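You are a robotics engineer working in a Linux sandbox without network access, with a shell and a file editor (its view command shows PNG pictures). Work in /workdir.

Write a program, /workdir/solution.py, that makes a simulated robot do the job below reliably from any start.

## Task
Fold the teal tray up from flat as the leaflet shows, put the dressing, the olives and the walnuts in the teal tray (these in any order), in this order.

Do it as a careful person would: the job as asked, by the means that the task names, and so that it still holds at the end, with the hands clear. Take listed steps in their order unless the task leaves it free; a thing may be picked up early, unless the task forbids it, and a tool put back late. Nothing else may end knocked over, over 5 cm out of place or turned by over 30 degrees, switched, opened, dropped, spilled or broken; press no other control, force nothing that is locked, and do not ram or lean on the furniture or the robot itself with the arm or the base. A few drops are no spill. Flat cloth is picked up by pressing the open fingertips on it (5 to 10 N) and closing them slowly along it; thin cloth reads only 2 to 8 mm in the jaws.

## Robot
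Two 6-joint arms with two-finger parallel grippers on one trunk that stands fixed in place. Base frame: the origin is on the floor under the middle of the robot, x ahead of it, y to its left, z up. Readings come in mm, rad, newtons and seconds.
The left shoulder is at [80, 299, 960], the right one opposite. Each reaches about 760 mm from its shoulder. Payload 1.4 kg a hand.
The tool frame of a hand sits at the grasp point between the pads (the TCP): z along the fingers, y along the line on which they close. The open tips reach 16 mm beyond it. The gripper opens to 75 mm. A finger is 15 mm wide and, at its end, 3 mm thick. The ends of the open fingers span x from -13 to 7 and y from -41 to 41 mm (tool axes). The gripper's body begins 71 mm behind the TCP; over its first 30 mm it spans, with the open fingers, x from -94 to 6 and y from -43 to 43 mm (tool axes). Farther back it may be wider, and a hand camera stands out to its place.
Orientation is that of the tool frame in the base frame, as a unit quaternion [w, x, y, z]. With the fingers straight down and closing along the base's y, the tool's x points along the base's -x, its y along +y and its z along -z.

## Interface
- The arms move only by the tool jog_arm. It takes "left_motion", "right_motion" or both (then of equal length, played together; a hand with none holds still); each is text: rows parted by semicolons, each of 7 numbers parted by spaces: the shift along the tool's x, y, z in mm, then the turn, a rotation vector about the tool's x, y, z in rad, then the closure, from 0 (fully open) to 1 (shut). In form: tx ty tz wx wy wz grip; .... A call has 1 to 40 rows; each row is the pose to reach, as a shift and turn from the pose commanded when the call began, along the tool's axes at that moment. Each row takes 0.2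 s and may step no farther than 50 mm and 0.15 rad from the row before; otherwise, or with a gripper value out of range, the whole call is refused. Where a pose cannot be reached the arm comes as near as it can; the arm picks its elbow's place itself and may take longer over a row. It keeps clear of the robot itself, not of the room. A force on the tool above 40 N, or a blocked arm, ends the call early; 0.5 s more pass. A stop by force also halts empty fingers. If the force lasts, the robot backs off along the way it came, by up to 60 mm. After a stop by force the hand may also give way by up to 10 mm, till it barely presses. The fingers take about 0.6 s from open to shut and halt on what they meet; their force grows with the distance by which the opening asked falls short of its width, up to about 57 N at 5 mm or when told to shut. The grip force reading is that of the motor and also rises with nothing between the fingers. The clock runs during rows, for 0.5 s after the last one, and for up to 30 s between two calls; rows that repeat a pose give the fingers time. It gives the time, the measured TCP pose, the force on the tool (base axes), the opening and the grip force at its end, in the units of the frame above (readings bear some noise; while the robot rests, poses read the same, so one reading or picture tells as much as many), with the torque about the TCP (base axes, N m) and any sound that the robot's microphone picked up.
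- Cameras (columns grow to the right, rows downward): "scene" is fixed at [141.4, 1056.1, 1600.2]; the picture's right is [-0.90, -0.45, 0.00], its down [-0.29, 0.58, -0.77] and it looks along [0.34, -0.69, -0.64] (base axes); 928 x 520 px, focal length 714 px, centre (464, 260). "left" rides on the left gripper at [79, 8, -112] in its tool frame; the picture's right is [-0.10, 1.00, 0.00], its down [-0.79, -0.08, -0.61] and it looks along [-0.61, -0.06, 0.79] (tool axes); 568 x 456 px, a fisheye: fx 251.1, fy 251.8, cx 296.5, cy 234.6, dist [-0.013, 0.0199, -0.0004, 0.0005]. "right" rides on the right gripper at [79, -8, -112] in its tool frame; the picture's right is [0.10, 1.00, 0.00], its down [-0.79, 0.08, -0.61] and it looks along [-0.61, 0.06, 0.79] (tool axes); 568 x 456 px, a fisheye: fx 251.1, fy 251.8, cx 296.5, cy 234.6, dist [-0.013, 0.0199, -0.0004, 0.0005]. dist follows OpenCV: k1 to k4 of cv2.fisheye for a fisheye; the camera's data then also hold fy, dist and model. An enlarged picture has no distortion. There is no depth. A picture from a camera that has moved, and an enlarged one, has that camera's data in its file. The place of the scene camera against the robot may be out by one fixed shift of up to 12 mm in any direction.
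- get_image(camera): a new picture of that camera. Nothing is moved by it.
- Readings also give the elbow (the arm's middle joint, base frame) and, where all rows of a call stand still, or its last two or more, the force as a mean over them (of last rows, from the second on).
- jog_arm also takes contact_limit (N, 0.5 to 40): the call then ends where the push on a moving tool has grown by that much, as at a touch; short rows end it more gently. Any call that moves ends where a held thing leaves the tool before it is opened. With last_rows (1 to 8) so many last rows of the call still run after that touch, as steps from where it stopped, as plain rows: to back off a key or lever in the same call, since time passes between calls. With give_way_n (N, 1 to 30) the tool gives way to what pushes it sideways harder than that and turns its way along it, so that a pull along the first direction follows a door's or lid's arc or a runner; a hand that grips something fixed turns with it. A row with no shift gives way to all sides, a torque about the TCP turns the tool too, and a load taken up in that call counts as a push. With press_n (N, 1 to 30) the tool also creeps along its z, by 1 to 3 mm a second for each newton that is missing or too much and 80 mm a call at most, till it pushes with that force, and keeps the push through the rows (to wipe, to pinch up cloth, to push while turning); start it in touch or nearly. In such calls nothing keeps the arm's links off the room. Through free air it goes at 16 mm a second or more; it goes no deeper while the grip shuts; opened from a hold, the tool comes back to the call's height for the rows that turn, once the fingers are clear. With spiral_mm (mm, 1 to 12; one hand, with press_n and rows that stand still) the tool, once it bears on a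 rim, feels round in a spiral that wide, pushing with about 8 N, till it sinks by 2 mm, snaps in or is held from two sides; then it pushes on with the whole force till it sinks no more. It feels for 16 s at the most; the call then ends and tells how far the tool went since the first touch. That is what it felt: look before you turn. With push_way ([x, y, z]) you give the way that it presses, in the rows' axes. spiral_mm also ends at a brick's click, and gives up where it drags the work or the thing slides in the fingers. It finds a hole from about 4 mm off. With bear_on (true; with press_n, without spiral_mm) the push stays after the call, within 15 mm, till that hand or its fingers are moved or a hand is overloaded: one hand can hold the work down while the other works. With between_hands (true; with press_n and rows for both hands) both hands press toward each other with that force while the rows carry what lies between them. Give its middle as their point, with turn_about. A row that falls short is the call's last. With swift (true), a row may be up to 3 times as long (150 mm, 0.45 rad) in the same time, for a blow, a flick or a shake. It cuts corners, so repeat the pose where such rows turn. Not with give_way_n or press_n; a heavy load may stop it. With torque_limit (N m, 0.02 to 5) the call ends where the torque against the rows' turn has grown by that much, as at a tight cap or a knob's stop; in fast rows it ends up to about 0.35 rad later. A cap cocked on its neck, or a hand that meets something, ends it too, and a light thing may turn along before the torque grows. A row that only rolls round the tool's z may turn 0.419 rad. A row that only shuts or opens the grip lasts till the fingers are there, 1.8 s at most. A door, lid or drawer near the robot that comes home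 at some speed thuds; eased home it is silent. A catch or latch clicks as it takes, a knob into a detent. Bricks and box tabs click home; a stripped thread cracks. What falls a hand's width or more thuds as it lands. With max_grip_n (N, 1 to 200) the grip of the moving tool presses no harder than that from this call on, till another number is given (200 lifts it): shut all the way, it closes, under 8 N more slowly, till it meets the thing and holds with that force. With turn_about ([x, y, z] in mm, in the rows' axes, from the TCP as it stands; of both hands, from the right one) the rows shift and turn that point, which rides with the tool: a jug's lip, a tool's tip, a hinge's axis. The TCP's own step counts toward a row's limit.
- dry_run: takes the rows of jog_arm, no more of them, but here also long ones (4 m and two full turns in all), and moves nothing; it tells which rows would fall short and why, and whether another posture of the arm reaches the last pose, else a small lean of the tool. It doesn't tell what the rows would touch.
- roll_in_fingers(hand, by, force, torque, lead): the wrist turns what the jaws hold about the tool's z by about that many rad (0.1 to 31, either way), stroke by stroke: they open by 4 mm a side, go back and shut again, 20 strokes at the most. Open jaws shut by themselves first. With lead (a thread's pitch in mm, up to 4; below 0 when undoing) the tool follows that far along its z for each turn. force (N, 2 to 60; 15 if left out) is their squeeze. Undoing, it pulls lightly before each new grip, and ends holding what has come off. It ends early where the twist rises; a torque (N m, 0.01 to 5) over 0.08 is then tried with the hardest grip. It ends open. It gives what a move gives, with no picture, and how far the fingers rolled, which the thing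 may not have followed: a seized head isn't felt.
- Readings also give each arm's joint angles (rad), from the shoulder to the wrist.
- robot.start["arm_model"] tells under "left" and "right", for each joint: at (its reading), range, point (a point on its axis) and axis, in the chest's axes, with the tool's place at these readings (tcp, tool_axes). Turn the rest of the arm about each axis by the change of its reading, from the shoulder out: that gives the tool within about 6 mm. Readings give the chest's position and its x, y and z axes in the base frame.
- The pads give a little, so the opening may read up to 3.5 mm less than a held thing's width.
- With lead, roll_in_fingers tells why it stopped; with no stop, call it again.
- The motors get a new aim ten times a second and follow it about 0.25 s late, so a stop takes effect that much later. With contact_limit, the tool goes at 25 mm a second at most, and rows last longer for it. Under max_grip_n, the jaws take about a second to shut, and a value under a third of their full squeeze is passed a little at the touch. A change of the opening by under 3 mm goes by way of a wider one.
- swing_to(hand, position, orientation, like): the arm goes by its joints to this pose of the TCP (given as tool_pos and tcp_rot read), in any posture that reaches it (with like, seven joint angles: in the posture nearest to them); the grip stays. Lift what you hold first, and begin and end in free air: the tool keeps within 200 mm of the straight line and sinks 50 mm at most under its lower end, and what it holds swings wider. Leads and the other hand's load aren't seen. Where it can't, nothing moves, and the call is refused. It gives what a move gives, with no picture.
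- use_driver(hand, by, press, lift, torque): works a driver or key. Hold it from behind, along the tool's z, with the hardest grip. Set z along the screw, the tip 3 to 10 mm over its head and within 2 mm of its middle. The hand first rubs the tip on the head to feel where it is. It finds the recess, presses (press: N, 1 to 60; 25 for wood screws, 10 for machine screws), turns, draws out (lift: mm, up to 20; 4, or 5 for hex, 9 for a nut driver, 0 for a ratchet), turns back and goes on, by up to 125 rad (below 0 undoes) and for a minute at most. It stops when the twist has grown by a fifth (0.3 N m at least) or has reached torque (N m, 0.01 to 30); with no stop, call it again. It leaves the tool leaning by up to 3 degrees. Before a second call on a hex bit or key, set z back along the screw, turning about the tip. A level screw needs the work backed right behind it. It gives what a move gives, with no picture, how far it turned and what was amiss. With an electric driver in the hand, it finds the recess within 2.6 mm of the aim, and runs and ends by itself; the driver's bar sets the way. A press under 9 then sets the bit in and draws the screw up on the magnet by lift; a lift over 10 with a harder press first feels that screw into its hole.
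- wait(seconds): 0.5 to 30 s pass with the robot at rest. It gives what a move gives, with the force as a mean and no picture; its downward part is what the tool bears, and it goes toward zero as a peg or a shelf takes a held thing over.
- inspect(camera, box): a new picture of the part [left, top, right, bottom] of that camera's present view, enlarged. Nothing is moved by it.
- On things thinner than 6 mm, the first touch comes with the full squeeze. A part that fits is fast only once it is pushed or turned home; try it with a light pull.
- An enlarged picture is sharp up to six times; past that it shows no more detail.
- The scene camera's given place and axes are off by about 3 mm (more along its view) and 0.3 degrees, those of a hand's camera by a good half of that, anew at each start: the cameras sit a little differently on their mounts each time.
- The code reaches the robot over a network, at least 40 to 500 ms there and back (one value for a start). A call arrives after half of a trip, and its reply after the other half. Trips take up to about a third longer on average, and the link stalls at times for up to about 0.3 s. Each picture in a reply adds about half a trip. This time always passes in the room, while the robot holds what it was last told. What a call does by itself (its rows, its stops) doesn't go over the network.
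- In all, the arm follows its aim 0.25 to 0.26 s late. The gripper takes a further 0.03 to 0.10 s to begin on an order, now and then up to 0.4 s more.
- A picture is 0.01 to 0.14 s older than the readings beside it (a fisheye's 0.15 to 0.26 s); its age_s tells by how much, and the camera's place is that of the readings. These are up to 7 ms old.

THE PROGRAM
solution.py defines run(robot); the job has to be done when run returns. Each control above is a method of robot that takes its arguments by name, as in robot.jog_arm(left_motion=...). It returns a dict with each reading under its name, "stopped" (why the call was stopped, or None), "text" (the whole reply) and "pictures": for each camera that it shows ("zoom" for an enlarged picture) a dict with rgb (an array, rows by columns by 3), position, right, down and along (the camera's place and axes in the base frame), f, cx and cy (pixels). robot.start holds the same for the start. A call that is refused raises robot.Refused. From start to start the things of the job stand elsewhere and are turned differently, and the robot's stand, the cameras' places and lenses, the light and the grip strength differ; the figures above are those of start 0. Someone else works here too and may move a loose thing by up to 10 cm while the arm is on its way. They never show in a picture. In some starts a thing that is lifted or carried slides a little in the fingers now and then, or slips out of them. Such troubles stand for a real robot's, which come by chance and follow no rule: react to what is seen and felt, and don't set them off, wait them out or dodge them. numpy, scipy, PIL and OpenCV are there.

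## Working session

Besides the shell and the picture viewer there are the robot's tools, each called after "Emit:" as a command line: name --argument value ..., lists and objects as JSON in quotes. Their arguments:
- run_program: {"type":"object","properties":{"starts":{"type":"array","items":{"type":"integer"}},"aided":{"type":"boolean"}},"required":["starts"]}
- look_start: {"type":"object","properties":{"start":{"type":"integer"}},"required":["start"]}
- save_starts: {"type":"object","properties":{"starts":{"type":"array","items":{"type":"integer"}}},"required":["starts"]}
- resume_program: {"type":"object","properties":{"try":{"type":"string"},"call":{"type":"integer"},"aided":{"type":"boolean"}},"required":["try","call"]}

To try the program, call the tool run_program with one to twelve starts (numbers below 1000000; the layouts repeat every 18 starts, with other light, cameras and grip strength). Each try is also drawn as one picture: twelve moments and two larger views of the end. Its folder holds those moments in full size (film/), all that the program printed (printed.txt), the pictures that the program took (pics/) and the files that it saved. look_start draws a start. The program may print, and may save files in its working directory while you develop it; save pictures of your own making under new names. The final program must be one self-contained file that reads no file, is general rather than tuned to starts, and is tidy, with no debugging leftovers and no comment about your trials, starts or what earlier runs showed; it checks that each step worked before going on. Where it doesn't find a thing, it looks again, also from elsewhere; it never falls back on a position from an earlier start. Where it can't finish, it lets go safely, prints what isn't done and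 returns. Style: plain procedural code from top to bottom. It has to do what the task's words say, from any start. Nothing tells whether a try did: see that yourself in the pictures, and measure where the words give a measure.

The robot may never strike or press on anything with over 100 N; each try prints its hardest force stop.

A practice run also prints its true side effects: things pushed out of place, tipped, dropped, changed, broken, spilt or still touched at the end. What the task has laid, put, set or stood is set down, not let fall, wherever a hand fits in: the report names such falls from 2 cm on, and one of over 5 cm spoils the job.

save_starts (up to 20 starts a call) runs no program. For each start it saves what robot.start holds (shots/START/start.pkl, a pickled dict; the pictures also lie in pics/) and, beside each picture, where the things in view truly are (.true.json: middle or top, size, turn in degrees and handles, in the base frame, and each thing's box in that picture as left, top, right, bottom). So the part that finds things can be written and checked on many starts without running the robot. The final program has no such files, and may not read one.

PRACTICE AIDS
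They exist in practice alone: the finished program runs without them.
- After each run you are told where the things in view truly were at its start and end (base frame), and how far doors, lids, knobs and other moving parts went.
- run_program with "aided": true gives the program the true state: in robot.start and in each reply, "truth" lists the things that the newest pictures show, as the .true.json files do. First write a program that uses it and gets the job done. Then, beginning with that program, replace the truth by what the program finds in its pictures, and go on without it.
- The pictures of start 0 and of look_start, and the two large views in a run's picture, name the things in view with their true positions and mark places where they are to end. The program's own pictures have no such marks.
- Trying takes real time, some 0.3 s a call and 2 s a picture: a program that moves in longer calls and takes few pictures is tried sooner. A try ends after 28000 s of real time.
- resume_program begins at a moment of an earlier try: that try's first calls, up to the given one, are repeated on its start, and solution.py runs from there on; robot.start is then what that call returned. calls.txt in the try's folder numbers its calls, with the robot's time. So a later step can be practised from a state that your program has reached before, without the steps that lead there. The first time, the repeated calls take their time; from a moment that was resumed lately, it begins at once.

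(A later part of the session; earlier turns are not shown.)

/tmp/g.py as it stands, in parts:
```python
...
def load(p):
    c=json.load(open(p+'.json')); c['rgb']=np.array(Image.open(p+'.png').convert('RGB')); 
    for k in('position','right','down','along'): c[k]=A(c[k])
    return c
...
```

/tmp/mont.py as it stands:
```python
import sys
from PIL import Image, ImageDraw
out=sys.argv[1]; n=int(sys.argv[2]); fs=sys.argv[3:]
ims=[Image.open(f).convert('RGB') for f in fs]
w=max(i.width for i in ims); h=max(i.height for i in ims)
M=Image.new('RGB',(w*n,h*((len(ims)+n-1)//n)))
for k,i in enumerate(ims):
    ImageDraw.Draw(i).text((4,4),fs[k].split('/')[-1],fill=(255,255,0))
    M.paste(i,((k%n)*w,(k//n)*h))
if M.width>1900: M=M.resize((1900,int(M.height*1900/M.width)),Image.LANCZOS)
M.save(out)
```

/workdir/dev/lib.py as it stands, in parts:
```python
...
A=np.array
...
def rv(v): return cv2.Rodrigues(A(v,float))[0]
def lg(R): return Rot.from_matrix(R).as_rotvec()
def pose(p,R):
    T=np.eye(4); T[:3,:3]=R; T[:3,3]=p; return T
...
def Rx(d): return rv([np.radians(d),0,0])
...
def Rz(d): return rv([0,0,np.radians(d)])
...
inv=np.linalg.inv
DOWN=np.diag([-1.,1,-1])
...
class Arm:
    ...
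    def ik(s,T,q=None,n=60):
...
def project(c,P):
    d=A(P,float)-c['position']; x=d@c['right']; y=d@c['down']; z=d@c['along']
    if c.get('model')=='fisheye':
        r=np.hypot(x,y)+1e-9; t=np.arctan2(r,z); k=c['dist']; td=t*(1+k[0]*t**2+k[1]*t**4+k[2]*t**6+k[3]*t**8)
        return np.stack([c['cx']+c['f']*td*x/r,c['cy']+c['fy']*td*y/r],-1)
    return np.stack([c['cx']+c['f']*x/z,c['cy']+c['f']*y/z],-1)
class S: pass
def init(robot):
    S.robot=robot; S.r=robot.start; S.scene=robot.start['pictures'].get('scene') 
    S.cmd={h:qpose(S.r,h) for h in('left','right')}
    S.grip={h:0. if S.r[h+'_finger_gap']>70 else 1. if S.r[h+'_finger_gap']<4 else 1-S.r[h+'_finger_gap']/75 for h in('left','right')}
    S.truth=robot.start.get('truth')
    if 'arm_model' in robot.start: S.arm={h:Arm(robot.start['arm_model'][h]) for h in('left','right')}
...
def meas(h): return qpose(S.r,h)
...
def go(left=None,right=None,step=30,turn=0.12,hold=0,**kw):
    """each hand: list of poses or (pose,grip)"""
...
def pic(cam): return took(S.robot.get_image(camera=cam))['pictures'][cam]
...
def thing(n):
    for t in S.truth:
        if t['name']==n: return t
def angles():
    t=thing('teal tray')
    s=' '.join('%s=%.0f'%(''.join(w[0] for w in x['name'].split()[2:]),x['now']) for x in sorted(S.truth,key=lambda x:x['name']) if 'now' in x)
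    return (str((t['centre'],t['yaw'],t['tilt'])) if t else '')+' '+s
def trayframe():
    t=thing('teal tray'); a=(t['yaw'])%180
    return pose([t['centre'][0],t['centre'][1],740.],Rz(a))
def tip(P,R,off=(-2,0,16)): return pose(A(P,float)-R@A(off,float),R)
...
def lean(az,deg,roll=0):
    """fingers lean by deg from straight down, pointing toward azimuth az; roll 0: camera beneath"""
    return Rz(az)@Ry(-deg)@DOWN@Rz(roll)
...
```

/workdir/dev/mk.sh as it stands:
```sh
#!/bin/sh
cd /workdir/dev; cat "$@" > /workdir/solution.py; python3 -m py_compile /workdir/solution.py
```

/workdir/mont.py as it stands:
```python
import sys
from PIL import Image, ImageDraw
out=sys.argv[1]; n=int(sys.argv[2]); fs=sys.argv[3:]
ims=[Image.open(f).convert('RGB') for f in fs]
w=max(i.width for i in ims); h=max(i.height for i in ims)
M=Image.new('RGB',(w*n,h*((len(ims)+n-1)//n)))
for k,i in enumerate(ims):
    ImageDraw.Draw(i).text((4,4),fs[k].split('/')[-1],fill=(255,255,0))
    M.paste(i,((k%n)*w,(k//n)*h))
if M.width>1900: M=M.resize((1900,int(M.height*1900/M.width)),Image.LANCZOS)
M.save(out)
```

View /tmp/m.png

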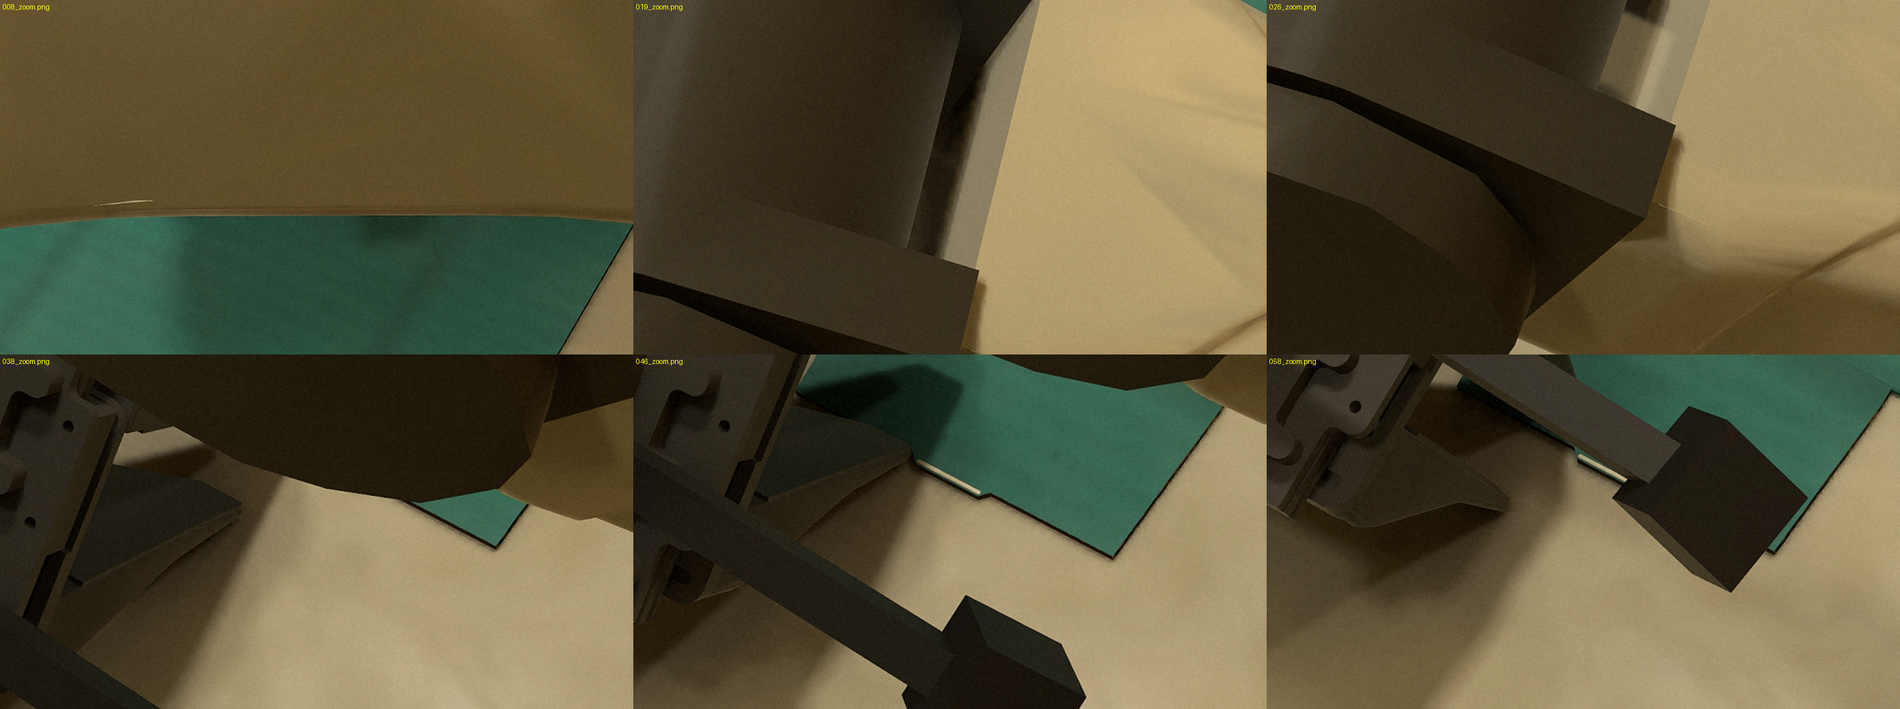

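```bash
cd /workdir; python3 - <<'E'
import json,numpy as np,collections
D=collections.defaultdict(list)
for i in range(18):
    T={}
    for c in ['scene','left','right']:
        for t in json.load(open(f'shots/{i}/pics/000_{c}.true.json'))['things']: T[t['name']]=t
    c=np.array(T['teal tray']['centre'][:2])
    a=np.radians(T['teal tray']['yaw']); U=np.array([np.cos(a),np.sin(a)]);V=np.array([-U[1],U[0]])
    for n,t in T.items():
        if 'pivot' in t:
            k=n.split()[-2:]; k='long' if k[0] in('front','back') and k[1]=='wall' else 'ear' if k[1]=='ear' else ' '.join(k)
            for f in('pivot','centre'):
                p=np.array(t[f][:2])-c; D[k,f].append([abs(p@U),abs(p@V),t[f][2]])
for k,v in D.items(): print(k,np.mean(v,0).round(2),len(v))
E
cat > dev/vis.py <<'E'
TH=1.5
def panels(a):
    """a: dict of angles in degrees; gives [(name, T, polygon, free-edge flags)] in the tray frame; polygons are flat (u,v)"""
    def hinge(p,ax,d): 
        R=rv(A(ax,float)*np.radians(d)); p=A([p[0],p[1],TH/2]); return pose(p-R@p,R)
    out=[('base',np.eye(4),[(105.3,46),(-105.3,46),(-105.3,-46),(105.3,-46)],[0,0,0,0])]
    for s in(1,-1):
        Tw=hinge((0,46*s),(s,0,0),a.get(('wall',s),0))
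        out.append((('wall',s),Tw,[(103,46*s),(103,88*s),(-103,88*s),(-103,46*s)],[0,1,0,0]))
        for e in(1,-1):
            Te=Tw@hinge((103*e,0),(0,-e,0),a.get(('ear',e,s),0))
            out.append((('ear',e,s),Te,[(u*e,v*s) for u,v in[(103,48.3),(141,48.3),(145,52.3),(145,70.5),(120,85.5),(103,86.5)]],[1,1,1,1,1,0]))
        To=hinge((105.3*s,0),(0,-s,0),a.get(('outer',s),0))
        Tt=To@hinge((147.4*s,0),(0,-s,0),a.get(('top',s),0))
        Ti=Tt@hinge((152.1*s,0),(0,-s,0),a.get(('inner',s),0))
        out.append((('outer',s),To,[(105.3*s,47),(147.4*s,47),(147.4*s,-47),(105.3*s,-47)],[1,0,1,0]))
        out.append((('top',s),Tt,[(147.4*s,44),(152.1*s,44),(152.1*s,-44),(147.4*s,-44)],[1,0,1,0]))
        out.append((('inner',s),Ti,[(u*s,v) for u,v in[(152.1,44),(192.8,41),(192.8,11),(192.8,-11),(192.8,-41),(152.1,-44)]],[1,1,0,1,1,0]))
    return out
def xf(T,P): return A(P,float)@T[:3,:3].T+T[:3,3]
def campose(c): return pose(c['position'],Rot.from_matrix(np.stack([c['right'],c['down'],c['along']],1)).as_matrix())
def tealmask(c):
    f=cv2.GaussianBlur(c['rgb'].astype(np.float32),(0,0),1.0)
    return (f[...,1]>1.28*f[...,0]+5)&(f[...,2]>0.95*f[...,0]+3)
def outline_samples(a,spacing=4):
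    """points on the flat blank, their outward directions and their panel numbers"""
    P=[];N=[];K=[]
    for k,(name,T,poly,free) in enumerate(panels(a)):
        poly=A(poly,float); mid=poly.mean(0)
        for i in range(len(poly)):
            p,q=poly[i],poly[(i+1)%len(poly)]; L=np.linalg.norm(q-p)
            if L<6: continue
            n=A([q[1]-p[1],p[0]-q[0]])/L; n*=np.sign(n@(p-mid))
            for f in np.linspace(2/L,1-2/L,max(2,int(L/spacing))):
                P.append([*(p+(q-p)*f),TH/2]);N.append([*(q-p)/L,*n]);K.append(k)
    return A(P),A(N),A(K)
SAMP=outline_samples({})
def drawmask(c,B,a,k=1):
    m=np.zeros(c['rgb'].shape[:2],np.uint8)
    for name,T,poly,free in panels(a):
        poly=A(poly,float); pts=np.concatenate([np.linspace(poly[i],poly[(i+1)%len(poly)],8,endpoint=False) for i in range(len(poly))])
        for z in(0,TH):
            q=project(c,xf(B@T,np.c_[pts,np.full(len(pts),z)]))
            cv2.fillPoly(m,[np.clip(q*16,-3e4,3e4).astype(np.int32)],1,shift=4)
    return m
def sample(img,q):
    return cv2.remap(img,q[...,0].astype(np.float32),q[...,1].astype(np.float32),cv2.INTER_LINEAR,borderMode=cv2.BORDER_CONSTANT,borderValue=0)
def edgepoints(c,B,a,reach):
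    """silhouette points of the model, and the pixel where each is seen"""
    P,N,K=SAMP; Ts=A([B@p[1] for p in panels(a)])[K]
    X=lambda p:np.einsum('nij,nj->ni',Ts[:,:3,:3],p)+Ts[:,:3,3]
    z=np.zeros((len(P),1))
    q=project(c,X(P)); t=project(c,X(P+np.c_[N[:,:2],z]))-q; o=project(c,X(P+np.c_[N[:,2:],z]))-q; w=project(c,X(P+[0,0,1.]))-q
    n=np.c_[t[:,1],-t[:,0]]/(np.linalg.norm(t,axis=1)[:,None]+1e-9); n*=np.sign((n*o).sum(1))[:,None]
    side=np.sign((n*w).sum(1))*TH/2; P=P+np.c_[z,z,side]; q=q+w*side[:,None]
    m=drawmask(c,B,a).astype(np.float32)
    scale=c['f']/np.linalg.norm(X(P)-c['position'],axis=1)
    ok=np.ones(len(P),bool)
    for d in(2.5,4,6): ok&=sample(m,(q+n*np.maximum(d,d*scale*0.8)[:,None])[None])[0]<0.01
    ok&=sample(m,(q-n*4)[None])[0]>0.5
    ok&=((X(P)-c['position'])@c['along']>10)
    P,K,q,n=P[ok],K[ok],q[ok],n[ok]
    if not len(P): return P,K,q,n
    if 'teal' not in c: c['teal']=tealmask(c).astype(np.float32); c['f32']=cv2.GaussianBlur(c['rgb'].astype(np.float32),(0,0),0.6)
    g=max(3,int(round(2.5*np.median(scale[ok]))))
    s=np.arange(-reach-g-2,reach+g+2.1); Q=q[:,None]+s[None,:,None]*n[:,None]
    teal=sample(c['teal'],Q)>0.5; col=sample(c['f32'],Q); red=col[...,0]
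    i=np.arange(g+2,len(s)-g-2)
    rin=red[:,i-g]; rout=red[:,i+g]
    good=teal[:,i-g]&teal[:,i-g-1]&~teal[:,i+g]&~teal[:,i+g+1]&(rout>1.45*rin+6)&(col[:,i+g,1]>0.8*col[:,i-g,1])
    grad=(red[:,i+1]-red[:,i-1])/(rout-rin+1e-3)
    score=np.where(good,np.minimum(grad,1.0)*(rout-rin)/(rout+1)*(1-0.5*np.abs(s[i])/reach),0)
    j=score.argmax(1); r=np.arange(len(P)); ok=score[r,j]>0.08; j=i[j]
    ii=j[:,None]+np.arange(-2,3); gr=np.maximum(red[r[:,None],ii+1]-red[r[:,None],ii-1],0)**2+1e-6
    off=(gr*s[ii]).sum(1)/gr.sum(1)
    return P[ok],K[ok],(q+n*off[:,None])[ok],n[ok]
def fit(c,B,a={},free=(),prior=(30,30,10,0.08,0.08,0.2),reaches=(40,30,20,12,8,5,4,3),about=None):
    """fit the tray's pose B (and the angles named in free) to one picture"""
    a=dict(a); B0=B.copy(); a0=dict(a); x=np.zeros(6+len(free)); sig=np.r_[prior,[25]*len(free)]
    o=B0[:3,3] if about is None else about
    def state(x):
        R=rv(x[3:6]); return pose(o+x[:3]-R@o,R)@B0,{**a0,**{k:a0.get(k,0)+v for k,v in zip(free,x[6:])}}
    for reach in reaches:
        P,K,q,n=edgepoints(c,*state(x),reach)
        if len(P)<8: return B0,a0,dict(n=0,rms=9,sd=sig)
        def res(x):
            Bx,ax=state(x); Ts=A([Bx@p[1] for p in panels(ax)])[K]
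            return ((project(c,np.einsum('nij,nj->ni',Ts[:,:3,:3],P)+Ts[:,:3,3])-q)*n).sum(1)
        r=res(x); Jm=np.stack([(res(x+np.eye(len(x))[i]*sig[i]*1e-3)-r)/1e-3 for i in range(len(x))],1)
        dx=np.zeros(len(x))
        for sc in (reach,reach/2,reach/4,reach/5,reach/5):
            e=r+Jm@dx; s0=max(0.7,sc); w=1/(1+(e/s0)**2)**2/s0**2/4
            H=Jm.T@(Jm*w[:,None])+np.eye(len(x))
            dx=np.linalg.solve(H,-Jm.T@(w*r)-x/sig)
        x=x+dx*sig
    e=res(x); inl=np.abs(e)<1.5
    return *state(x),dict(n=int(inl.sum()),of=len(e),rms=round(float(np.sqrt(np.mean(e[inl]**2))),2),sd=np.sqrt(np.diag(inv(H)))*sig,q=q,inl=inl)
def overlay(c,B,a,info=None,name=None,K=2):
    im=cv2.resize((255*(c['rgb']/255.)**0.7).astype(np.uint8),None,fx=K,fy=K,interpolation=cv2.INTER_CUBIC)
    for nm,T,poly,free in panels(a):
        poly=A(poly,float); pts=np.concatenate([np.linspace(poly[i],poly[(i+1)%len(poly)],8,endpoint=False) for i in range(len(poly))])
        q=project(c,xf(B@T,np.c_[pts,np.full(len(pts),TH/2)]))
        cv2.polylines(im,[np.clip(((q+0.5)*K-0.5)*16,-1e5,1e5).astype(np.int32)],True,(255,0,0),1,cv2.LINE_AA,shift=4)
    if info and 'q' in info:
        for p,k in zip(info['q'],info['inl']): cv2.circle(im,tuple(((p+0.5)*K).astype(int)),2,(255,255,0) if k else (255,0,255),-1)
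    if name: cv2.imwrite(name,im[...,::-1])
    return im
E
cat > /tmp/t.py <<'E'
exec(open('/workdir/dev/lib.py').read());exec(open('/workdir/dev/vis.py').read())
import time
for i in range(18):
    s=pickle.load(open(f'shots/{i}/start.pkl','rb'))
    S.truth=json.load(open(f'shots/{i}/pics/000_scene.true.json'))['things']
    B=trayframe(); c=s['pictures']['left']; t=time.time()
    B1,a,info=fit(c,B,about=A(s['left_tool_pos']),prior=(10,10,10,.06,.06,.06))
    D=B1@inv(B); p=A(s['left_tool_pos'])
    c2=s['pictures']['scene']
    B2,a,info2=fit(c2,B,prior=(20,20,.1,.001,.001,.1),reaches=(15,10,6,4,3))
    print(i,'tcp err',xf(inv(D),p)-p,np.degrees(lg(inv(D)[:3,:3])),info['n'],info['of'],info['rms'],info['sd'][:3],np.degrees(info['sd'][3:]),round(time.time()-t,2),'scene',(B2-B)[:2,3],info2['n'],info2['rms'])
    overlay(c,B1,a,info,f'/tmp/o{i:02d}.png')
E
python3 /tmp/t.py; python3 mont.py /tmp/m.png 3 /tmp/o0[0-5].png
```

```text
('long', 'pivot') [4.000e-01 4.599e+01 7.410e+02] 36
('long', 'centre') [4.500e-01 6.714e+01 7.410e+02] 36
('ear', 'pivot') [103.37  67.47 741.  ] 63
('ear', 'centre') [122.51  65.31 741.  ] 63
('outer wall', 'pivot') [1.0586e+02 5.4000e-01 7.4100e+02] 36
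('outer wall', 'centre') [1.2693e+02 6.4000e-01 7.4100e+02] 36
('wall top', 'pivot') [1.4778e+02 5.6000e-01 7.4100e+02] 33
('wall top', 'centre') [1.5033e+02 6.3000e-01 7.4100e+02] 33
('inner wall', 'pivot') [1.5255e+02 7.3000e-01 7.4100e+02] 23
('inner wall', 'centre') [173.     0.81 741.  ] 23
0 tcp err [-1.   1.  -0.9] [ 0.7  0.  -2. ] 156 156 0.11 [0.9 4.9 2. ] [0.6 0.3 0.5] 0.09 scene [ 8.8 -5.1] 207 0.51
1 tcp err [-0.5  1.1 -2.3] [ 2.1 -0.2 -0.6] 219 219 0.12 [3.3 2.3 1.6] [0.4 0.7 0.1] 0.08 scene [ 12.7 -14.7] 178 0.38
2 tcp err [-1.6  0.4 -3.2] [ 1.5 -1.8  0.1] 208 208 0.11 [1.6 4.  1.7] [0.5 0.4 0.3] 0.08 scene [ 6.7 -8.7] 225 0.51
3 tcp err [-2.1  0.5  0.9] [ 0.2 -2.   1.7] 181 181 0.12 [2.5 3.  3.8] [0.4 0.7 0.4] 0.08 scene [ 7.7 -5.3] 215 0.52
4 tcp err [-0.4 -8.7 -0.1] [-1.1 -3.6  6.1] 217 217 0.13 [1.6 2.  1.3] [0.3 0.4 0.2] 0.07 scene [10.4 -7.9] 239 0.48
5 tcp err [-2.  -1.7 -1.2] [ 0.1 -3.8 -1.1] 240 240 0.17 [2.2 2.5 0.7] [0.4 0.5 0.1] 0.07 scene [-1.7 -0.7] 119 0.62
6 tcp err [ 1.3  4.5 -2.1] [2.4 1.2 0.7] 182 182 0.16 [1.8 1.8 3.8] [0.3 0.6 0.3] 0.08 scene [-0.  -5.1] 202 0.41
7 tcp err [-0.8  2.1  1.5] [0.2 0.8 3.9] 236 236 0.13 [2.2 2.  0.7] [0.4 0.4 0.1] 0.08 scene [8.8 7.8] 194 0.36
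8 tcp err [-1.8  3.2  0.4] [0.5 1.2 1.9] 202 202 0.13 [1.4 2.2 1.9] [0.3 0.5 0.2] 0.08 scene [ 5.1 -6. ] 144 0.64
9 tcp err [-0.4 -3.4 -6.2] [ 0.6 -4.2 -1. ] 206 209 0.22 [1.1 2.7 1.2] [0.4 0.3 0.3] 0.07 scene [-2.   2.9] 227 0.2
10 tcp err [-4.1  3.3 -2.4] [ 0.6  0.3 -1.2] 199 199 0.24 [1.2 3.  1.2] [0.5 0.4 0.3] 0.07 scene [ 17.9 -15.6] 142 0.44
11 tcp err [-1.1  3.6  1.5] [ 0.9  2.3 -0. ] 195 195 0.16 [1.9 3.8 3.1] [0.5 0.5 0.3] 0.07 scene [0.1 6. ] 237 0.21
12 tcp err [-0.  -1.3 -0. ] [-1.2 -1.3 -1.5] 206 206 0.12 [1.2 2.6 1.3] [0.4 0.4 0.2] 0.07 scene [2.3 2.7] 194 0.44
13 tcp err [ 2.2  8.3 -3.8] [ 2.5  3.2 -1. ] 211 211 0.13 [2.8 2.1 2.5] [0.3 0.7 0.2] 0.07 scene [10.5 -7.4] 214 0.41
14 tcp err [-5.5 -2.7 -0.6] [-1.2 -1.3  1.7] 215 215 0.18 [1.3 2.3 1.4] [0.4 0.4 0.2] 0.07 scene [ 4.6 -4.2] 198 0.12
15 tcp err [-2.6 -4.1  0.2] [-0.4 -0.2 -0.2] 174 174 0.14 [2.7 2.6 5.5] [0.5 0.8 0.3] 0.08 scene [8.1 4.6] 238 0.32
16 tcp err [-1.3 -5.2 -1.2] [-0.2 -3.7 -0.9] 193 193 0.13 [1.1 3.  1.8] [0.4 0.4 0.3] 0.08 scene [ 3.7 -1.8] 167 0.22
17 tcp err [-0.4 -4.   2.8] [-1.2 -1.5  0.7] 204 204 0.13 [2.1 2.4 1.5] [0.6 0.6 0.1] 0.08 scene [-4.4 -3.2] 239 0.15
```

View /tmp/m.png

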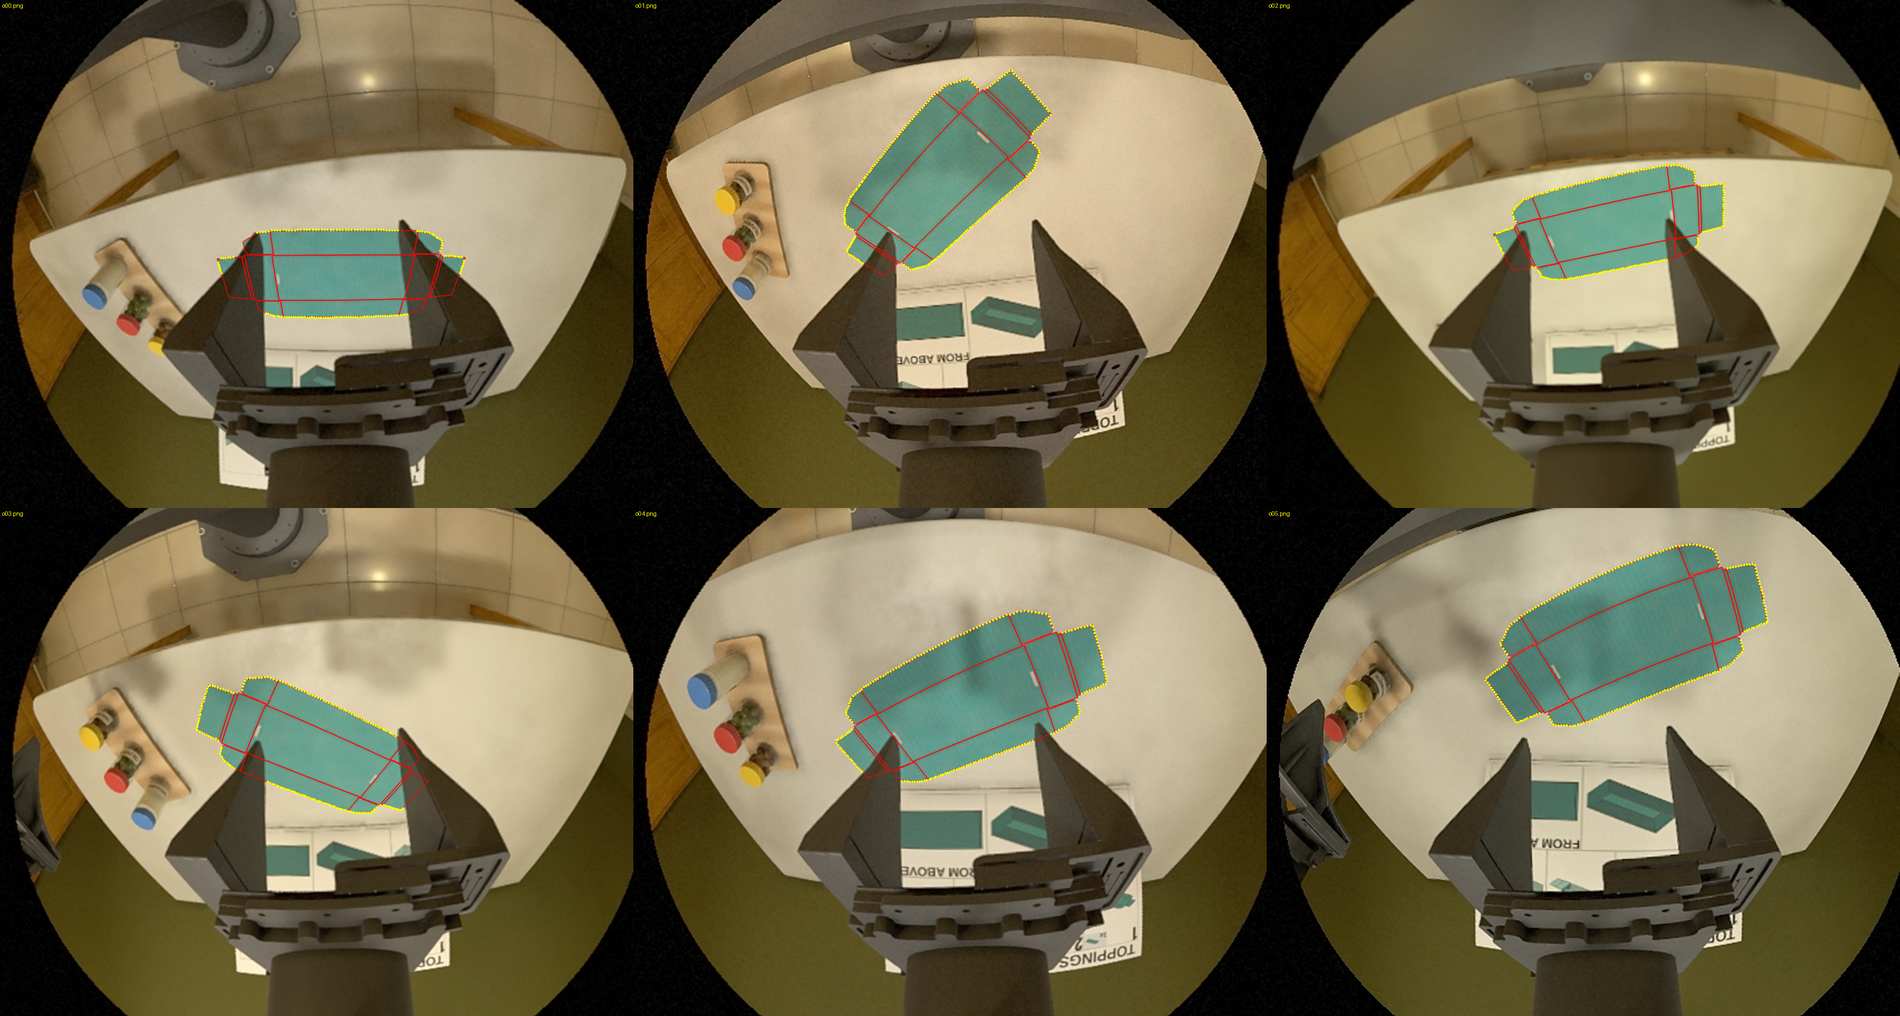

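```bash
cd /workdir/dev; cat >> vis.py <<'E'
S.B={};S.a={}
def sync(*hs):
    for h in hs or('left','right'): S.cmd[h]=meas(h)
def look(h,free=(),tag=None,**kw):
    c=pic(h); B,a,info=fit(c,S.B[h],S.a,free,**kw); S.B[h]=B; S.a=a
    print('look',h,info['n'],info.get('of'),info['rms'],'tip in tray',xf(inv(B)@meas(h),[-2,0,16]),'tilt',np.degrees(lg(B[:3,:3]@trayframe()[:3,:3].T)) if S.truth and thing('teal tray') else '',{k:round(a[k]) for k in free})
    if tag: overlay(c,B,a,info,'ov_%s.png'%tag)
    return B
def tshow(h,tag='',off=(-2,0,16)):
    I=inv(S.B[h]); print(tag,h[0],'tip',xf(I@meas(h),off),'cmd',xf(I@S.cmd[h],off),'F',I[:3,:3]@S.r[h+'_wrist_force'],'gap',S.r[h+'_finger_gap'],angles() if S.truth else '')
E
cat > e3.py <<'E'
def run(robot):
    init(robot)
    B=trayframe(); S.B={'left':B,'right':B}
    go(left=tip([300,380,900],DOWN))
    R=lean(-45,30)
    go(right=[(tip([330,-150,900],lean(30,25)),1),B@tip([-70,0,40],R)],hold=2); sync(); B=look('right',tag='r')
    go(right=B@tip([-70,0,8],R),hold=1); sync(); B=look('right',tag='r2')
    go(right=B@tip([-70,0,-7],R),step=4,hold=1); tshow('right')
    h='left'
    # front wall is at v=+88 (toward the robot); back wall at v=-88
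    for name,p,d,R,off in [('back',(60,-88),(0,1),Rz(0)@DOWN,(-2,0,16)),
                           ('front',(60,88),(0,-1),lean(-90,15),(-2,0,16)),
                           ('end',(193,-25),(-1,0),lean(180,12,-90),(-2,0,16))]:
        if name=='back': R=lean(180,10)@Rz(0)
        p=A(p,float);d=A(d,float)
        P=lambda s,z:S.B[h]@tip([*(p+d*s),z],R,off)
        go(left=[(P(-14,70),1),P(-14,12)],hold=1); sync(h); look(h,tag=name)
        go(left=P(-12,4),hold=1); sync(h); tshow(h)
        go(left=P(-10,-1),step=2,hold=1); tshow(h); look(h)
        go(left=P(7,-1),step=3,hold=1); tshow(h); look(h,tag=name+'1')
        for s,z in[(7,3),(7,7),(8,12),(11,20)]:
            go(left=P(s,z),step=3); tshow(h)
        pic(h)
        go(left=[P(-5,25),P(-10,80)]); tshow(h)
E
./mk.sh lib.py vis.py e3.py; cat > /tmp/t.py <<'E'
exec(open('/workdir/dev/lib.py').read())
np.set_printoptions(precision=2)
s=pickle.load(open('/workdir/shots/2/start.pkl','rb'))
L=Arm(s['arm_model']['left']); R_=Arm(s['arm_model']['right'])
B=pose([413,118,740],Rz(98))
for p,R in [((60,-100),lean(180,10)),((60,100),lean(-90,15)),((200,-25),lean(180,12,-90))]: print(L.ik(B@tip([*p,0],R)))
E
python3 /tmp/t.py
```

```text
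(array([ 0.26,  0.93,  1.36,  0.78,  1.41, -1.17]), np.float64(0.0001870915729820119))
(array([0.52, 0.37, 2.4 , 0.16, 1.73, 0.64]), np.float64(0.008647999414098596))
(array([-0.16,  0.74,  1.77,  0.64,  1.36, -0.02]), np.float64(0.02038399966202399))
```

Emit:
run_program --starts '[2]' --aided true

```text
start 2: the program ran to its end; ended at 53 s after 47 calls; force stops 0; side effects: topping tray is still touched; picture: runs/005_start2/film.png
truly, at the start (base frame, mm): teal tray middle [413.0, 118.0, 741.0], turned -82.0 degrees; dressing middle [659.0, -130.0, 796.0], turned -46.0 degrees; teal tray inside top [417.0, 118.0, 742.0], turned -82.0 degrees; olives middle [667.0, -209.0, 790.0], turned -38.0 degrees; walnuts middle [675.0, -289.0, 783.0], turned -30.0 degrees; teal tray front wall middle [347.0, 109.0, 741.0], turned to -0.0 degrees (shut 90.0, open 0.0); teal tray left front ear middle [332.0, 230.0, 741.0], turned to 0.0 degrees (shut 90.0, open 0.0); teal tray right front ear middle [365.0, -12.0, 741.0], turned to 0.0 degrees (shut 90.0, open 0.0); teal tray left outer wall middle [396.0, 244.0, 741.0], turned to 0.0 degrees (shut 90.0, open 0.0); teal tray right outer wall middle [431.0, -8.0, 741.0], turned to 0.0 degrees (shut 90.0, open 0.0); teal tray left wall top middle [393.0, 267.0, 741.0], turned to -0.0 degrees (shut 90.0, open 0.0); teal tray right wall top middle [434.0, -31.0, 741.0], turned to -0.0 degrees (shut 90.0, open 0.0); teal tray back wall middle [480.0, 127.0, 741.0], turned to -0.0 degrees (shut 90.0, open 0.0); teal tray left inner wall middle [390.0, 289.0, 741.0], turned to -0.0 degrees (shut 90.0, open 0.0); teal tray right inner wall middle [437.0, -53.0, 741.0], turned to -0.0 degrees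 (shut 90.0, open 0.0); teal tray left back ear middle [461.0, 248.0, 741.0], turned to 0.0 degrees (shut 90.0, open 0.0)
truly, at the end (base frame, mm): teal tray middle [418.0, 124.0, 741.0], turned -82.0 degrees; dressing middle [659.0, -130.0, 796.0], turned -46.0 degrees; teal tray inside top [422.0, 124.0, 742.0], turned -82.0 degrees; olives middle [667.0, -209.0, 790.0], turned -38.0 degrees; walnuts middle [675.0, -289.0, 783.0], turned -30.0 degrees; teal tray right outer wall middle [436.0, -2.0, 741.0], turned to 0.1 degrees (shut 90.0, open 0.0); teal tray right wall top middle [439.0, -25.0, 741.0], turned to -0.0 degrees (shut 90.0, open 0.0); teal tray right front ear middle [371.0, -7.0, 741.0], turned to 0.1 degrees (shut 90.0, open 0.0); teal tray right back ear middle [500.0, 12.0, 741.0], turned to 0.0 degrees (shut 90.0, open 0.0); teal tray left inner wall middle [394.0, 295.0, 742.0], turned to 1.0 degrees (shut 90.0, open 0.0); teal tray right inner wall middle [443.0, -47.0, 741.0], turned to -0.0 degrees (shut 90.0, open 0.0); teal tray front wall middle [352.0, 114.0, 741.0], turned to 0.2 degrees (shut 90.0, open 0.0); teal tray left wall top middle [397.0, 273.0, 741.0], turned to 0.9 degrees (shut 90.0, open 0.0); teal tray back wall middle [485.0, 133.0, 741.0], turned to 0.6 degrees (shut 90.0, open 0.0); teal tray left outer wall middle [401.0, 250.0, 741.0], turned to 0.3 degrees (shut 90.0, open 0.0); teal tray left back ear middle [466.0, 254.0, 741.0], turned to 0.1 degrees (shut 90.0, open 0.0)
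truly, parts that move: teal tray front wall turns from 90 (shut) to 0 (open) degrees: -0 at the start, -0 to 0.2 on the way, 0.2 at the end; teal tray left front ear turns from 90 (shut) to 0 (open) degrees: 0 at the start, 0 to 0.1 on the way, 0.1 at the end; teal tray right front ear turns from 90 (shut) to 0 (open) degrees: 0 at the start, 0 to 0.1 on the way, 0.1 at the end; teal tray left outer wall turns from 90 (shut) to 0 (open) degrees: 0 at the start, 0 to 1.5 on the way, 0.3 at the end; teal tray right outer wall turns from 90 (shut) to 0 (open) degrees: 0 at the start, 0 to 0.1 on the way, 0.1 at the end; teal tray left wall top turns from 90 (shut) to 0 (open) degrees: -0 at the start, -0 to 1.5 on the way, 0.9 at the end; teal tray right wall top turns from 90 (shut) to 0 (open) degrees: -0 at the start, -0 to -0 on the way, -0 at the end; teal tray back wall turns from 90 (shut) to 0 (open) degrees: -0 at the start, -0 to 5.8 on the way, 0.6 at the end
 l tip [61.3 97.6  1.6] cmd [60. 81.  3.] F [-1.1  3.5  0.9] gap 0.0 ([418.0, 123.0, 741.0], -82.0, 0) bw=1 fw=0 lfe=0 liw=-0 low=0 lwt=-0 rbe=0 rfe=0 riw=-0 row=0 rwt=-0
 l tip [61.  84.3  7.2] cmd [60. 81.  7.] F [ 0.1 -0.2 -0.7] gap 0.0 ([418.0, 123.0, 741.0], -82.0, 0) bw=1 fw=0 lfe=0 liw=-0 low=0 lwt=-0 rbe=0 rfe=0 riw=-0 row=0 rwt=-0
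 l tip [59.9 81.6 11.7] cmd [60. 80. 12.] F [-1.3 -0.8 -1.3] gap 0.0 ([418.0, 123.0, 741.0], -82.0, 0) bw=1 fw=0 lfe=0 liw=-0 low=0 lwt=-0 rbe=0 rfe=0 riw=-0 row=0 rwt=-0
 l tip [60.2 78.5 18.9] cmd [60. 77. 20.] F [-1.   0.8 -1.1] gap 0.0 ([418.0, 123.0, 741.0], -82.0, 0) bw=1 fw=0 lfe=0 liw=-0 low=0 lwt=-0 rbe=0 rfe=0 riw=-0 row=0 rwt=-0
 l tip [ 61.4 100.1  78.9] cmd [60. 98. 80.] F [ 0.1 -1.1 -0.6] gap 0.0 ([418.0, 123.0, 741.0], -82.0, 0) bw=1 fw=0 lfe=0 liw=-0 low=0 lwt=-0 rbe=0 rfe=0 riw=-0 row=0 rwt=-0
look left 208 209 0.21 tip in tray [208.8 -22.6   9.1] tilt [-1.2 -0.1 -0.1] {}
 l tip [205.1 -25.3   4. ] cmd [205.1 -25.3   4. ] F [0.3 1.2 0.1] gap 0.0 ([418.0, 123.0, 741.0], -82.0, 0) bw=1 fw=0 lbe=0 liw=-0 low=0 lwt=-0 rbe=0 rfe=0 riw=-0 row=0 rwt=-0
 l tip [203.6 -24.9  -0.6] cmd [203. -25.  -1.] F [0.7 2.3 5.5] gap 0.0 ([418.0, 124.0, 741.0], -82.0, 0) bw=1 fw=0 lbe=0 liw=-0 low=0 lwt=-0 rbe=0 rfe=0 riw=-0 row=0 rwt=-0
look left 200 201 0.25 tip in tray [204.  -25.1   0.1] tilt [-1.2  0.2 -0.2] {}
 l tip [202.  -24.7  -0.9] cmd [186. -25.  -1.] F [ 8.5  2.6 12. ] gap 0.0 ([418.0, 124.0, 741.0], -82.0, 0) bw=1 fw=0 lbe=0 liw=-0 low=0 lwt=-0 rbe=0 rfe=0 riw=-0 row=0 rwt=-0
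look left 174 175 0.21 tip in tray [204.  -25.    0.1] tilt [-1.5 -0.1 -0.3] {}
 l tip [196.5 -24.7   1.1] cmd [186. -25.   3.] F [3.4 0.  3.5] gap 0.0 ([418.0, 124.0, 741.0], -82.0, 0) bw=1 fw=0 lbe=0 liw=-0 low=-0 lwt=-0 rbe=0 rfe=0 riw=-0 row=0 rwt=-0
 l tip [196.3 -25.2   1.7] cmd [186. -25.   7.] F [3.2 0.5 0.4] gap 0.0 ([418.0, 124.0, 741.0], -82.0, 0) bw=1 fw=0 lbe=0 liw=-0 low=0 lwt=-0 rbe=0 rfe=0 riw=-0 row=0 rwt=-0
 l tip [195.8 -25.    6.1] cmd [185. -25.  12.] F [ 3.7 -0.1 -0.6] gap 0.0 ([418.0, 124.0, 741.0], -82.0, 0) bw=1 fw=0 lbe=0 liw=1 low=2 lwt=2 rbe=0 rfe=0 riw=-0 row=0 rwt=-0
 l tip [182.6 -24.2  15.3] cmd [182. -25.  20.] F [ 0.  -0.7 -1.5] gap 0.0 ([418.0, 124.0, 741.0], -82.0, 0) bw=1 fw=0 lbe=0 liw=1 low=0 lwt=1 rbe=0 rfe=0 riw=-0 row=0 rwt=-0
 l tip [203.6 -23.5  75.8] cmd [203. -25.  80.] F [-0.3 -0.1 -1.2] gap 0.0 ([418.0, 124.0, 741.0], -82.0, 0) bw=1 fw=0 lbe=0 liw=1 low=0 lwt=1 rbe=0 rfe=0 riw=-0 row=0 rwt=-0
```

```bash
cd /workdir; head -24 runs/005_start2/printed.txt | sed 's/ lbe.*//; s/ lfe.*//' | cut -c1-170; cd runs/005_start2; python3 ../../mont.py /tmp/m.png 3 ov_r2.png ov_back.png ov_back1.png ov_front1.png ov_end.png ov_end1.png
```

```text
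look right 214 216 0.18 tip in tray [-78.9  -0.4  33.1] tilt [ 1.9 -1.5  2.8] {}
look right 203 205 0.23 tip in tray [-69.8  -0.9   8. ] tilt [ 1.9 -1.6  2.8] {}
 r tip [-67.1  -3.9   2.5] cmd [-70.  -0.  -7.] F [-3.6  5.  20.9] gap 0.0 ([417.0, 121.0, 741.0], -82.0, 0) bw=0 fw=0
look left 127 127 0.19 tip in tray [ 59.  -99.4  16.4] tilt [-1.5  0.6 -0.2] {}
 l tip [  59.6 -100.2    3. ] cmd [  59.6 -100.2    3. ] F [0.4 1.3 0.7] gap 0.0 ([417.0, 122.0, 741.0], -82.0, 0) bw=0 fw=0
 l tip [  60.3 -100.1    1.4] cmd [ 60. -98.  -1.] F [-1.6 -2.8  8.1] gap 0.0 ([417.0, 122.0, 741.0], -82.0, 0) bw=0 fw=0
look left 118 118 0.17 tip in tray [ 58.4 -99.5   1. ] tilt [-1.5  0.3 -0.1] {}
 l tip [ 56.4 -96.4   1. ] cmd [ 60. -81.  -1.] F [-1.  -3.6  6.7] gap 0.0 ([417.0, 122.0, 741.0], -82.0, 0) bw=0 fw=0
look left 118 118 0.19 tip in tray [ 58.2 -99.2   2.1] tilt [-1.4  0.9 -0.4] {}
 l tip [ 58.  -95.6   2.7] cmd [ 60. -81.   3.] F [ 0.2 -1.4  2. ] gap 0.0 ([417.0, 122.0, 741.0], -82.0, 0) bw=0 fw=0
 l tip [ 58.2 -91.    4. ] cmd [ 60. -81.   7.] F [ 0.  -2.8 -0.5] gap 0.0 ([417.0, 122.0, 741.0], -82.0, 0) bw=1 fw=0
 l tip [ 58.3 -90.6   7.8] cmd [ 60. -80.  12.] F [ 0.7 -2.6 -2. ] gap 0.0 ([417.0, 122.0, 741.0], -82.0, 0) bw=6 fw=0
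 l tip [ 60.3 -79.   15.5] cmd [ 60. -77.  20.] F [ 0.3 -1.6 -0.6] gap 0.0 ([417.0, 122.0, 741.0], -82.0, 0) bw=1 fw=0
 l tip [ 59.8 -99.6  76.5] cmd [ 60. -98.  80.] F [ 0.4 -0.1 -1. ] gap 0.0 ([417.0, 122.0, 741.0], -82.0, 0) bw=1 fw=0
look left 182 183 0.19 tip in tray [ 59.9 101.7  12.2] tilt [-1.3  1.  -0.4] {}
 l tip [61.4 99.7  3.8] cmd [61.4 99.7  3.8] F [-0.1  0.   0.3] gap 0.0 ([417.0, 123.0, 741.0], -82.0, 0) bw=1 fw=0
 l tip [60.6 99.9  0.4] cmd [60. 98. -1.] F [ 1.   2.4 11. ] gap 0.0 ([417.0, 123.0, 741.0], -82.0, 0) bw=1 fw=0
look left 172 172 0.18 tip in tray [ 59.8 100.1   0.9] tilt [-1.2  1.1 -0.2] {}
 l tip [60.9 97.9  0.6] cmd [60. 81. -1.] F [ 0.2  6.9 14.4] gap 0.0 ([417.0, 123.0, 741.0], -82.0, 0) bw=1 fw=0
look left 168 168 0.16 tip in tray [ 59.8 100.    0.2] tilt [-1.2  0.9  0.1] {}
 l tip [61.3 97.6  1.6] cmd [60. 81.  3.] F [-1.1  3.5  0.9] gap 0.0 ([418.0, 123.0, 741.0], -82.0, 0) bw=1 fw=0
 l tip [61.  84.3  7.2] cmd [60. 81.  7.] F [ 0.1 -0.2 -0.7] gap 0.0 ([418.0, 123.0, 741.0], -82.0, 0) bw=1 fw=0
 l tip [59.9 81.6 11.7] cmd [60. 80. 12.] F [-1.3 -0.8 -1.3] gap 0.0 ([418.0, 123.0, 741.0], -82.0, 0) bw=1 fw=0
 l tip [60.2 78.5 18.9] cmd [60. 77. 20.] F [-1.   0.8 -1.1] gap 0.0 ([418.0, 123.0, 741.0], -82.0, 0) bw=1 fw=0
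```

View /tmp/m.png

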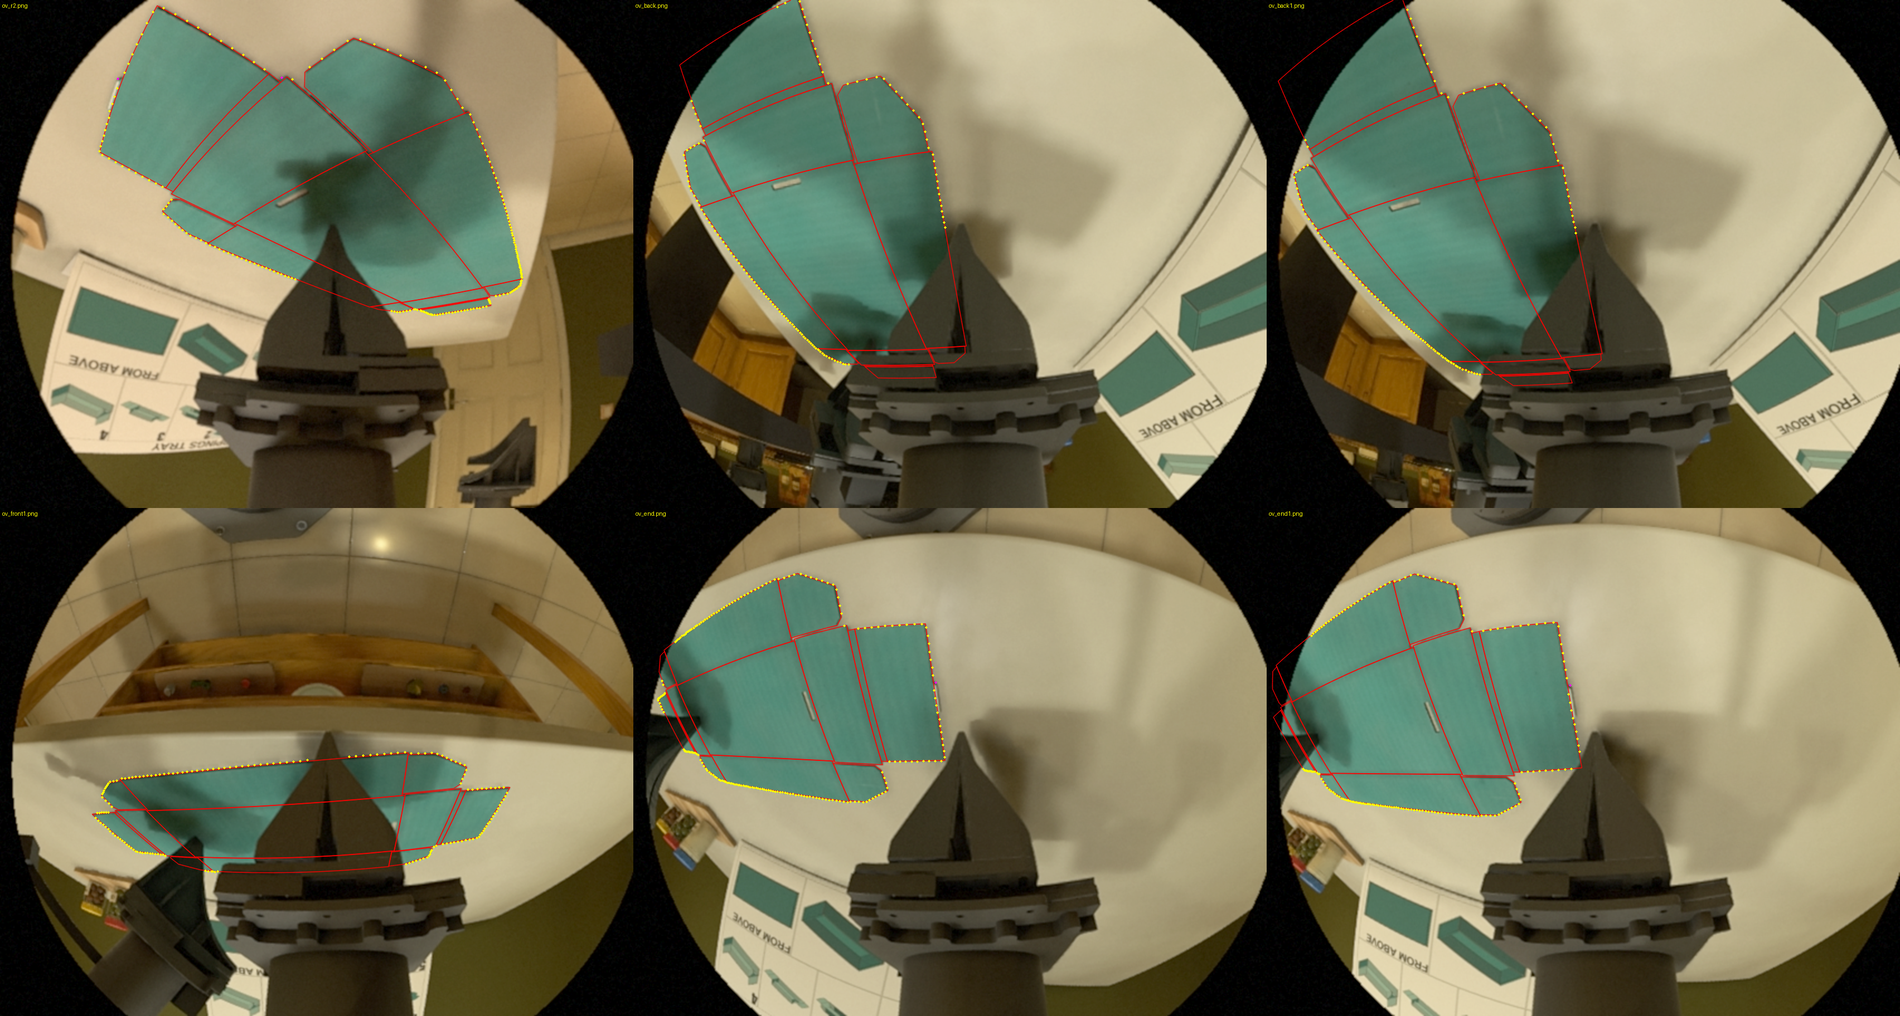

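```bash
cd /workdir/dev; cat >> vis.py <<'E'
def tang():
    """true angles keyed as in the model, for the frame S.B"""
    B=S.B['left']; out={}
    for x in S.truth:
        if 'now' in x:
            p=xf(inv(B),x['pivot']); n=x['name']; u,v=int(np.sign(p[0])),int(np.sign(p[1]))
            k=('ear',u,v) if 'ear' in n else ('outer',u) if 'outer' in n else ('top',u) if 'top' in n else ('inner',u) if 'inner' in n else ('wall',v)
            out[k]=x['now']
    return out
def angles():
    a=tang(); t=thing('teal tray'); g=lambda *k:'%.0f'%a[k] if k in a else '?'
    return '%s %s t%s| W %s %s | +e %s %s o%s t%s i%s | -e %s %s o%s t%s i%s'%(*(([int(v) for v in t['centre']],int(t['yaw']),t['tilt']) if t else '???'),g('wall',1),g('wall',-1),*[x for e in(1,-1) for x in(g('ear',e,1),g('ear',e,-1),g('outer',e),g('top',e),g('inner',e))])
E
cat > e4.py <<'E'
def run(robot):
    init(robot)
    B=trayframe(); S.B={'left':B,'right':B}
    go(left=tip([300,380,900],DOWN))
    R=lean(-45,30)
    go(right=[(tip([330,-150,900],lean(30,25)),1),B@tip([-70,0,40],R)],hold=2); sync(); B=look('right')
    go(right=B@tip([-70,0,8],R),hold=1); sync(); B=look('right')
    go(right=B@tip([-70,0,-9],R),step=4,hold=1); tshow('right')
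    h='left'
    for name,p,d,R,over in [('back',(60,-88),(0,1),Rx(0)@lean(180,10),20),
                           ('front',(60,88),(0,-1),Rx(8)@lean(180,10),20),
                           ('end',(193,-25),(-1,0),lean(180,0,-90),20)]:
        off=(-2,0,16)
        p=A(p,float);d=A(d,float)
        P=lambda s,z:S.B[h]@tip([*(p+d*s),z],R,off)
        go(left=[(P(-10,70),1),P(-10,10)],hold=1); sync(h); look(h,tag=name)
        go(left=P(-6,4),hold=1); sync(h); tshow(h)
        go(left=P(-6,-1),step=2,hold=1); tshow(h); look(h)
        go(left=[P(over,0),P(over,4)],step=3,hold=1); tshow(h)
        go(left=[P(over,20),P(over+5,28)],step=8); tshow(h)
        pic(h); tshow(h)
        go(left=[P(-10,25),P(-10,80)]); tshow(h)
E
./mk.sh lib.py vis.py e4.py
```

```text
(no output)
```

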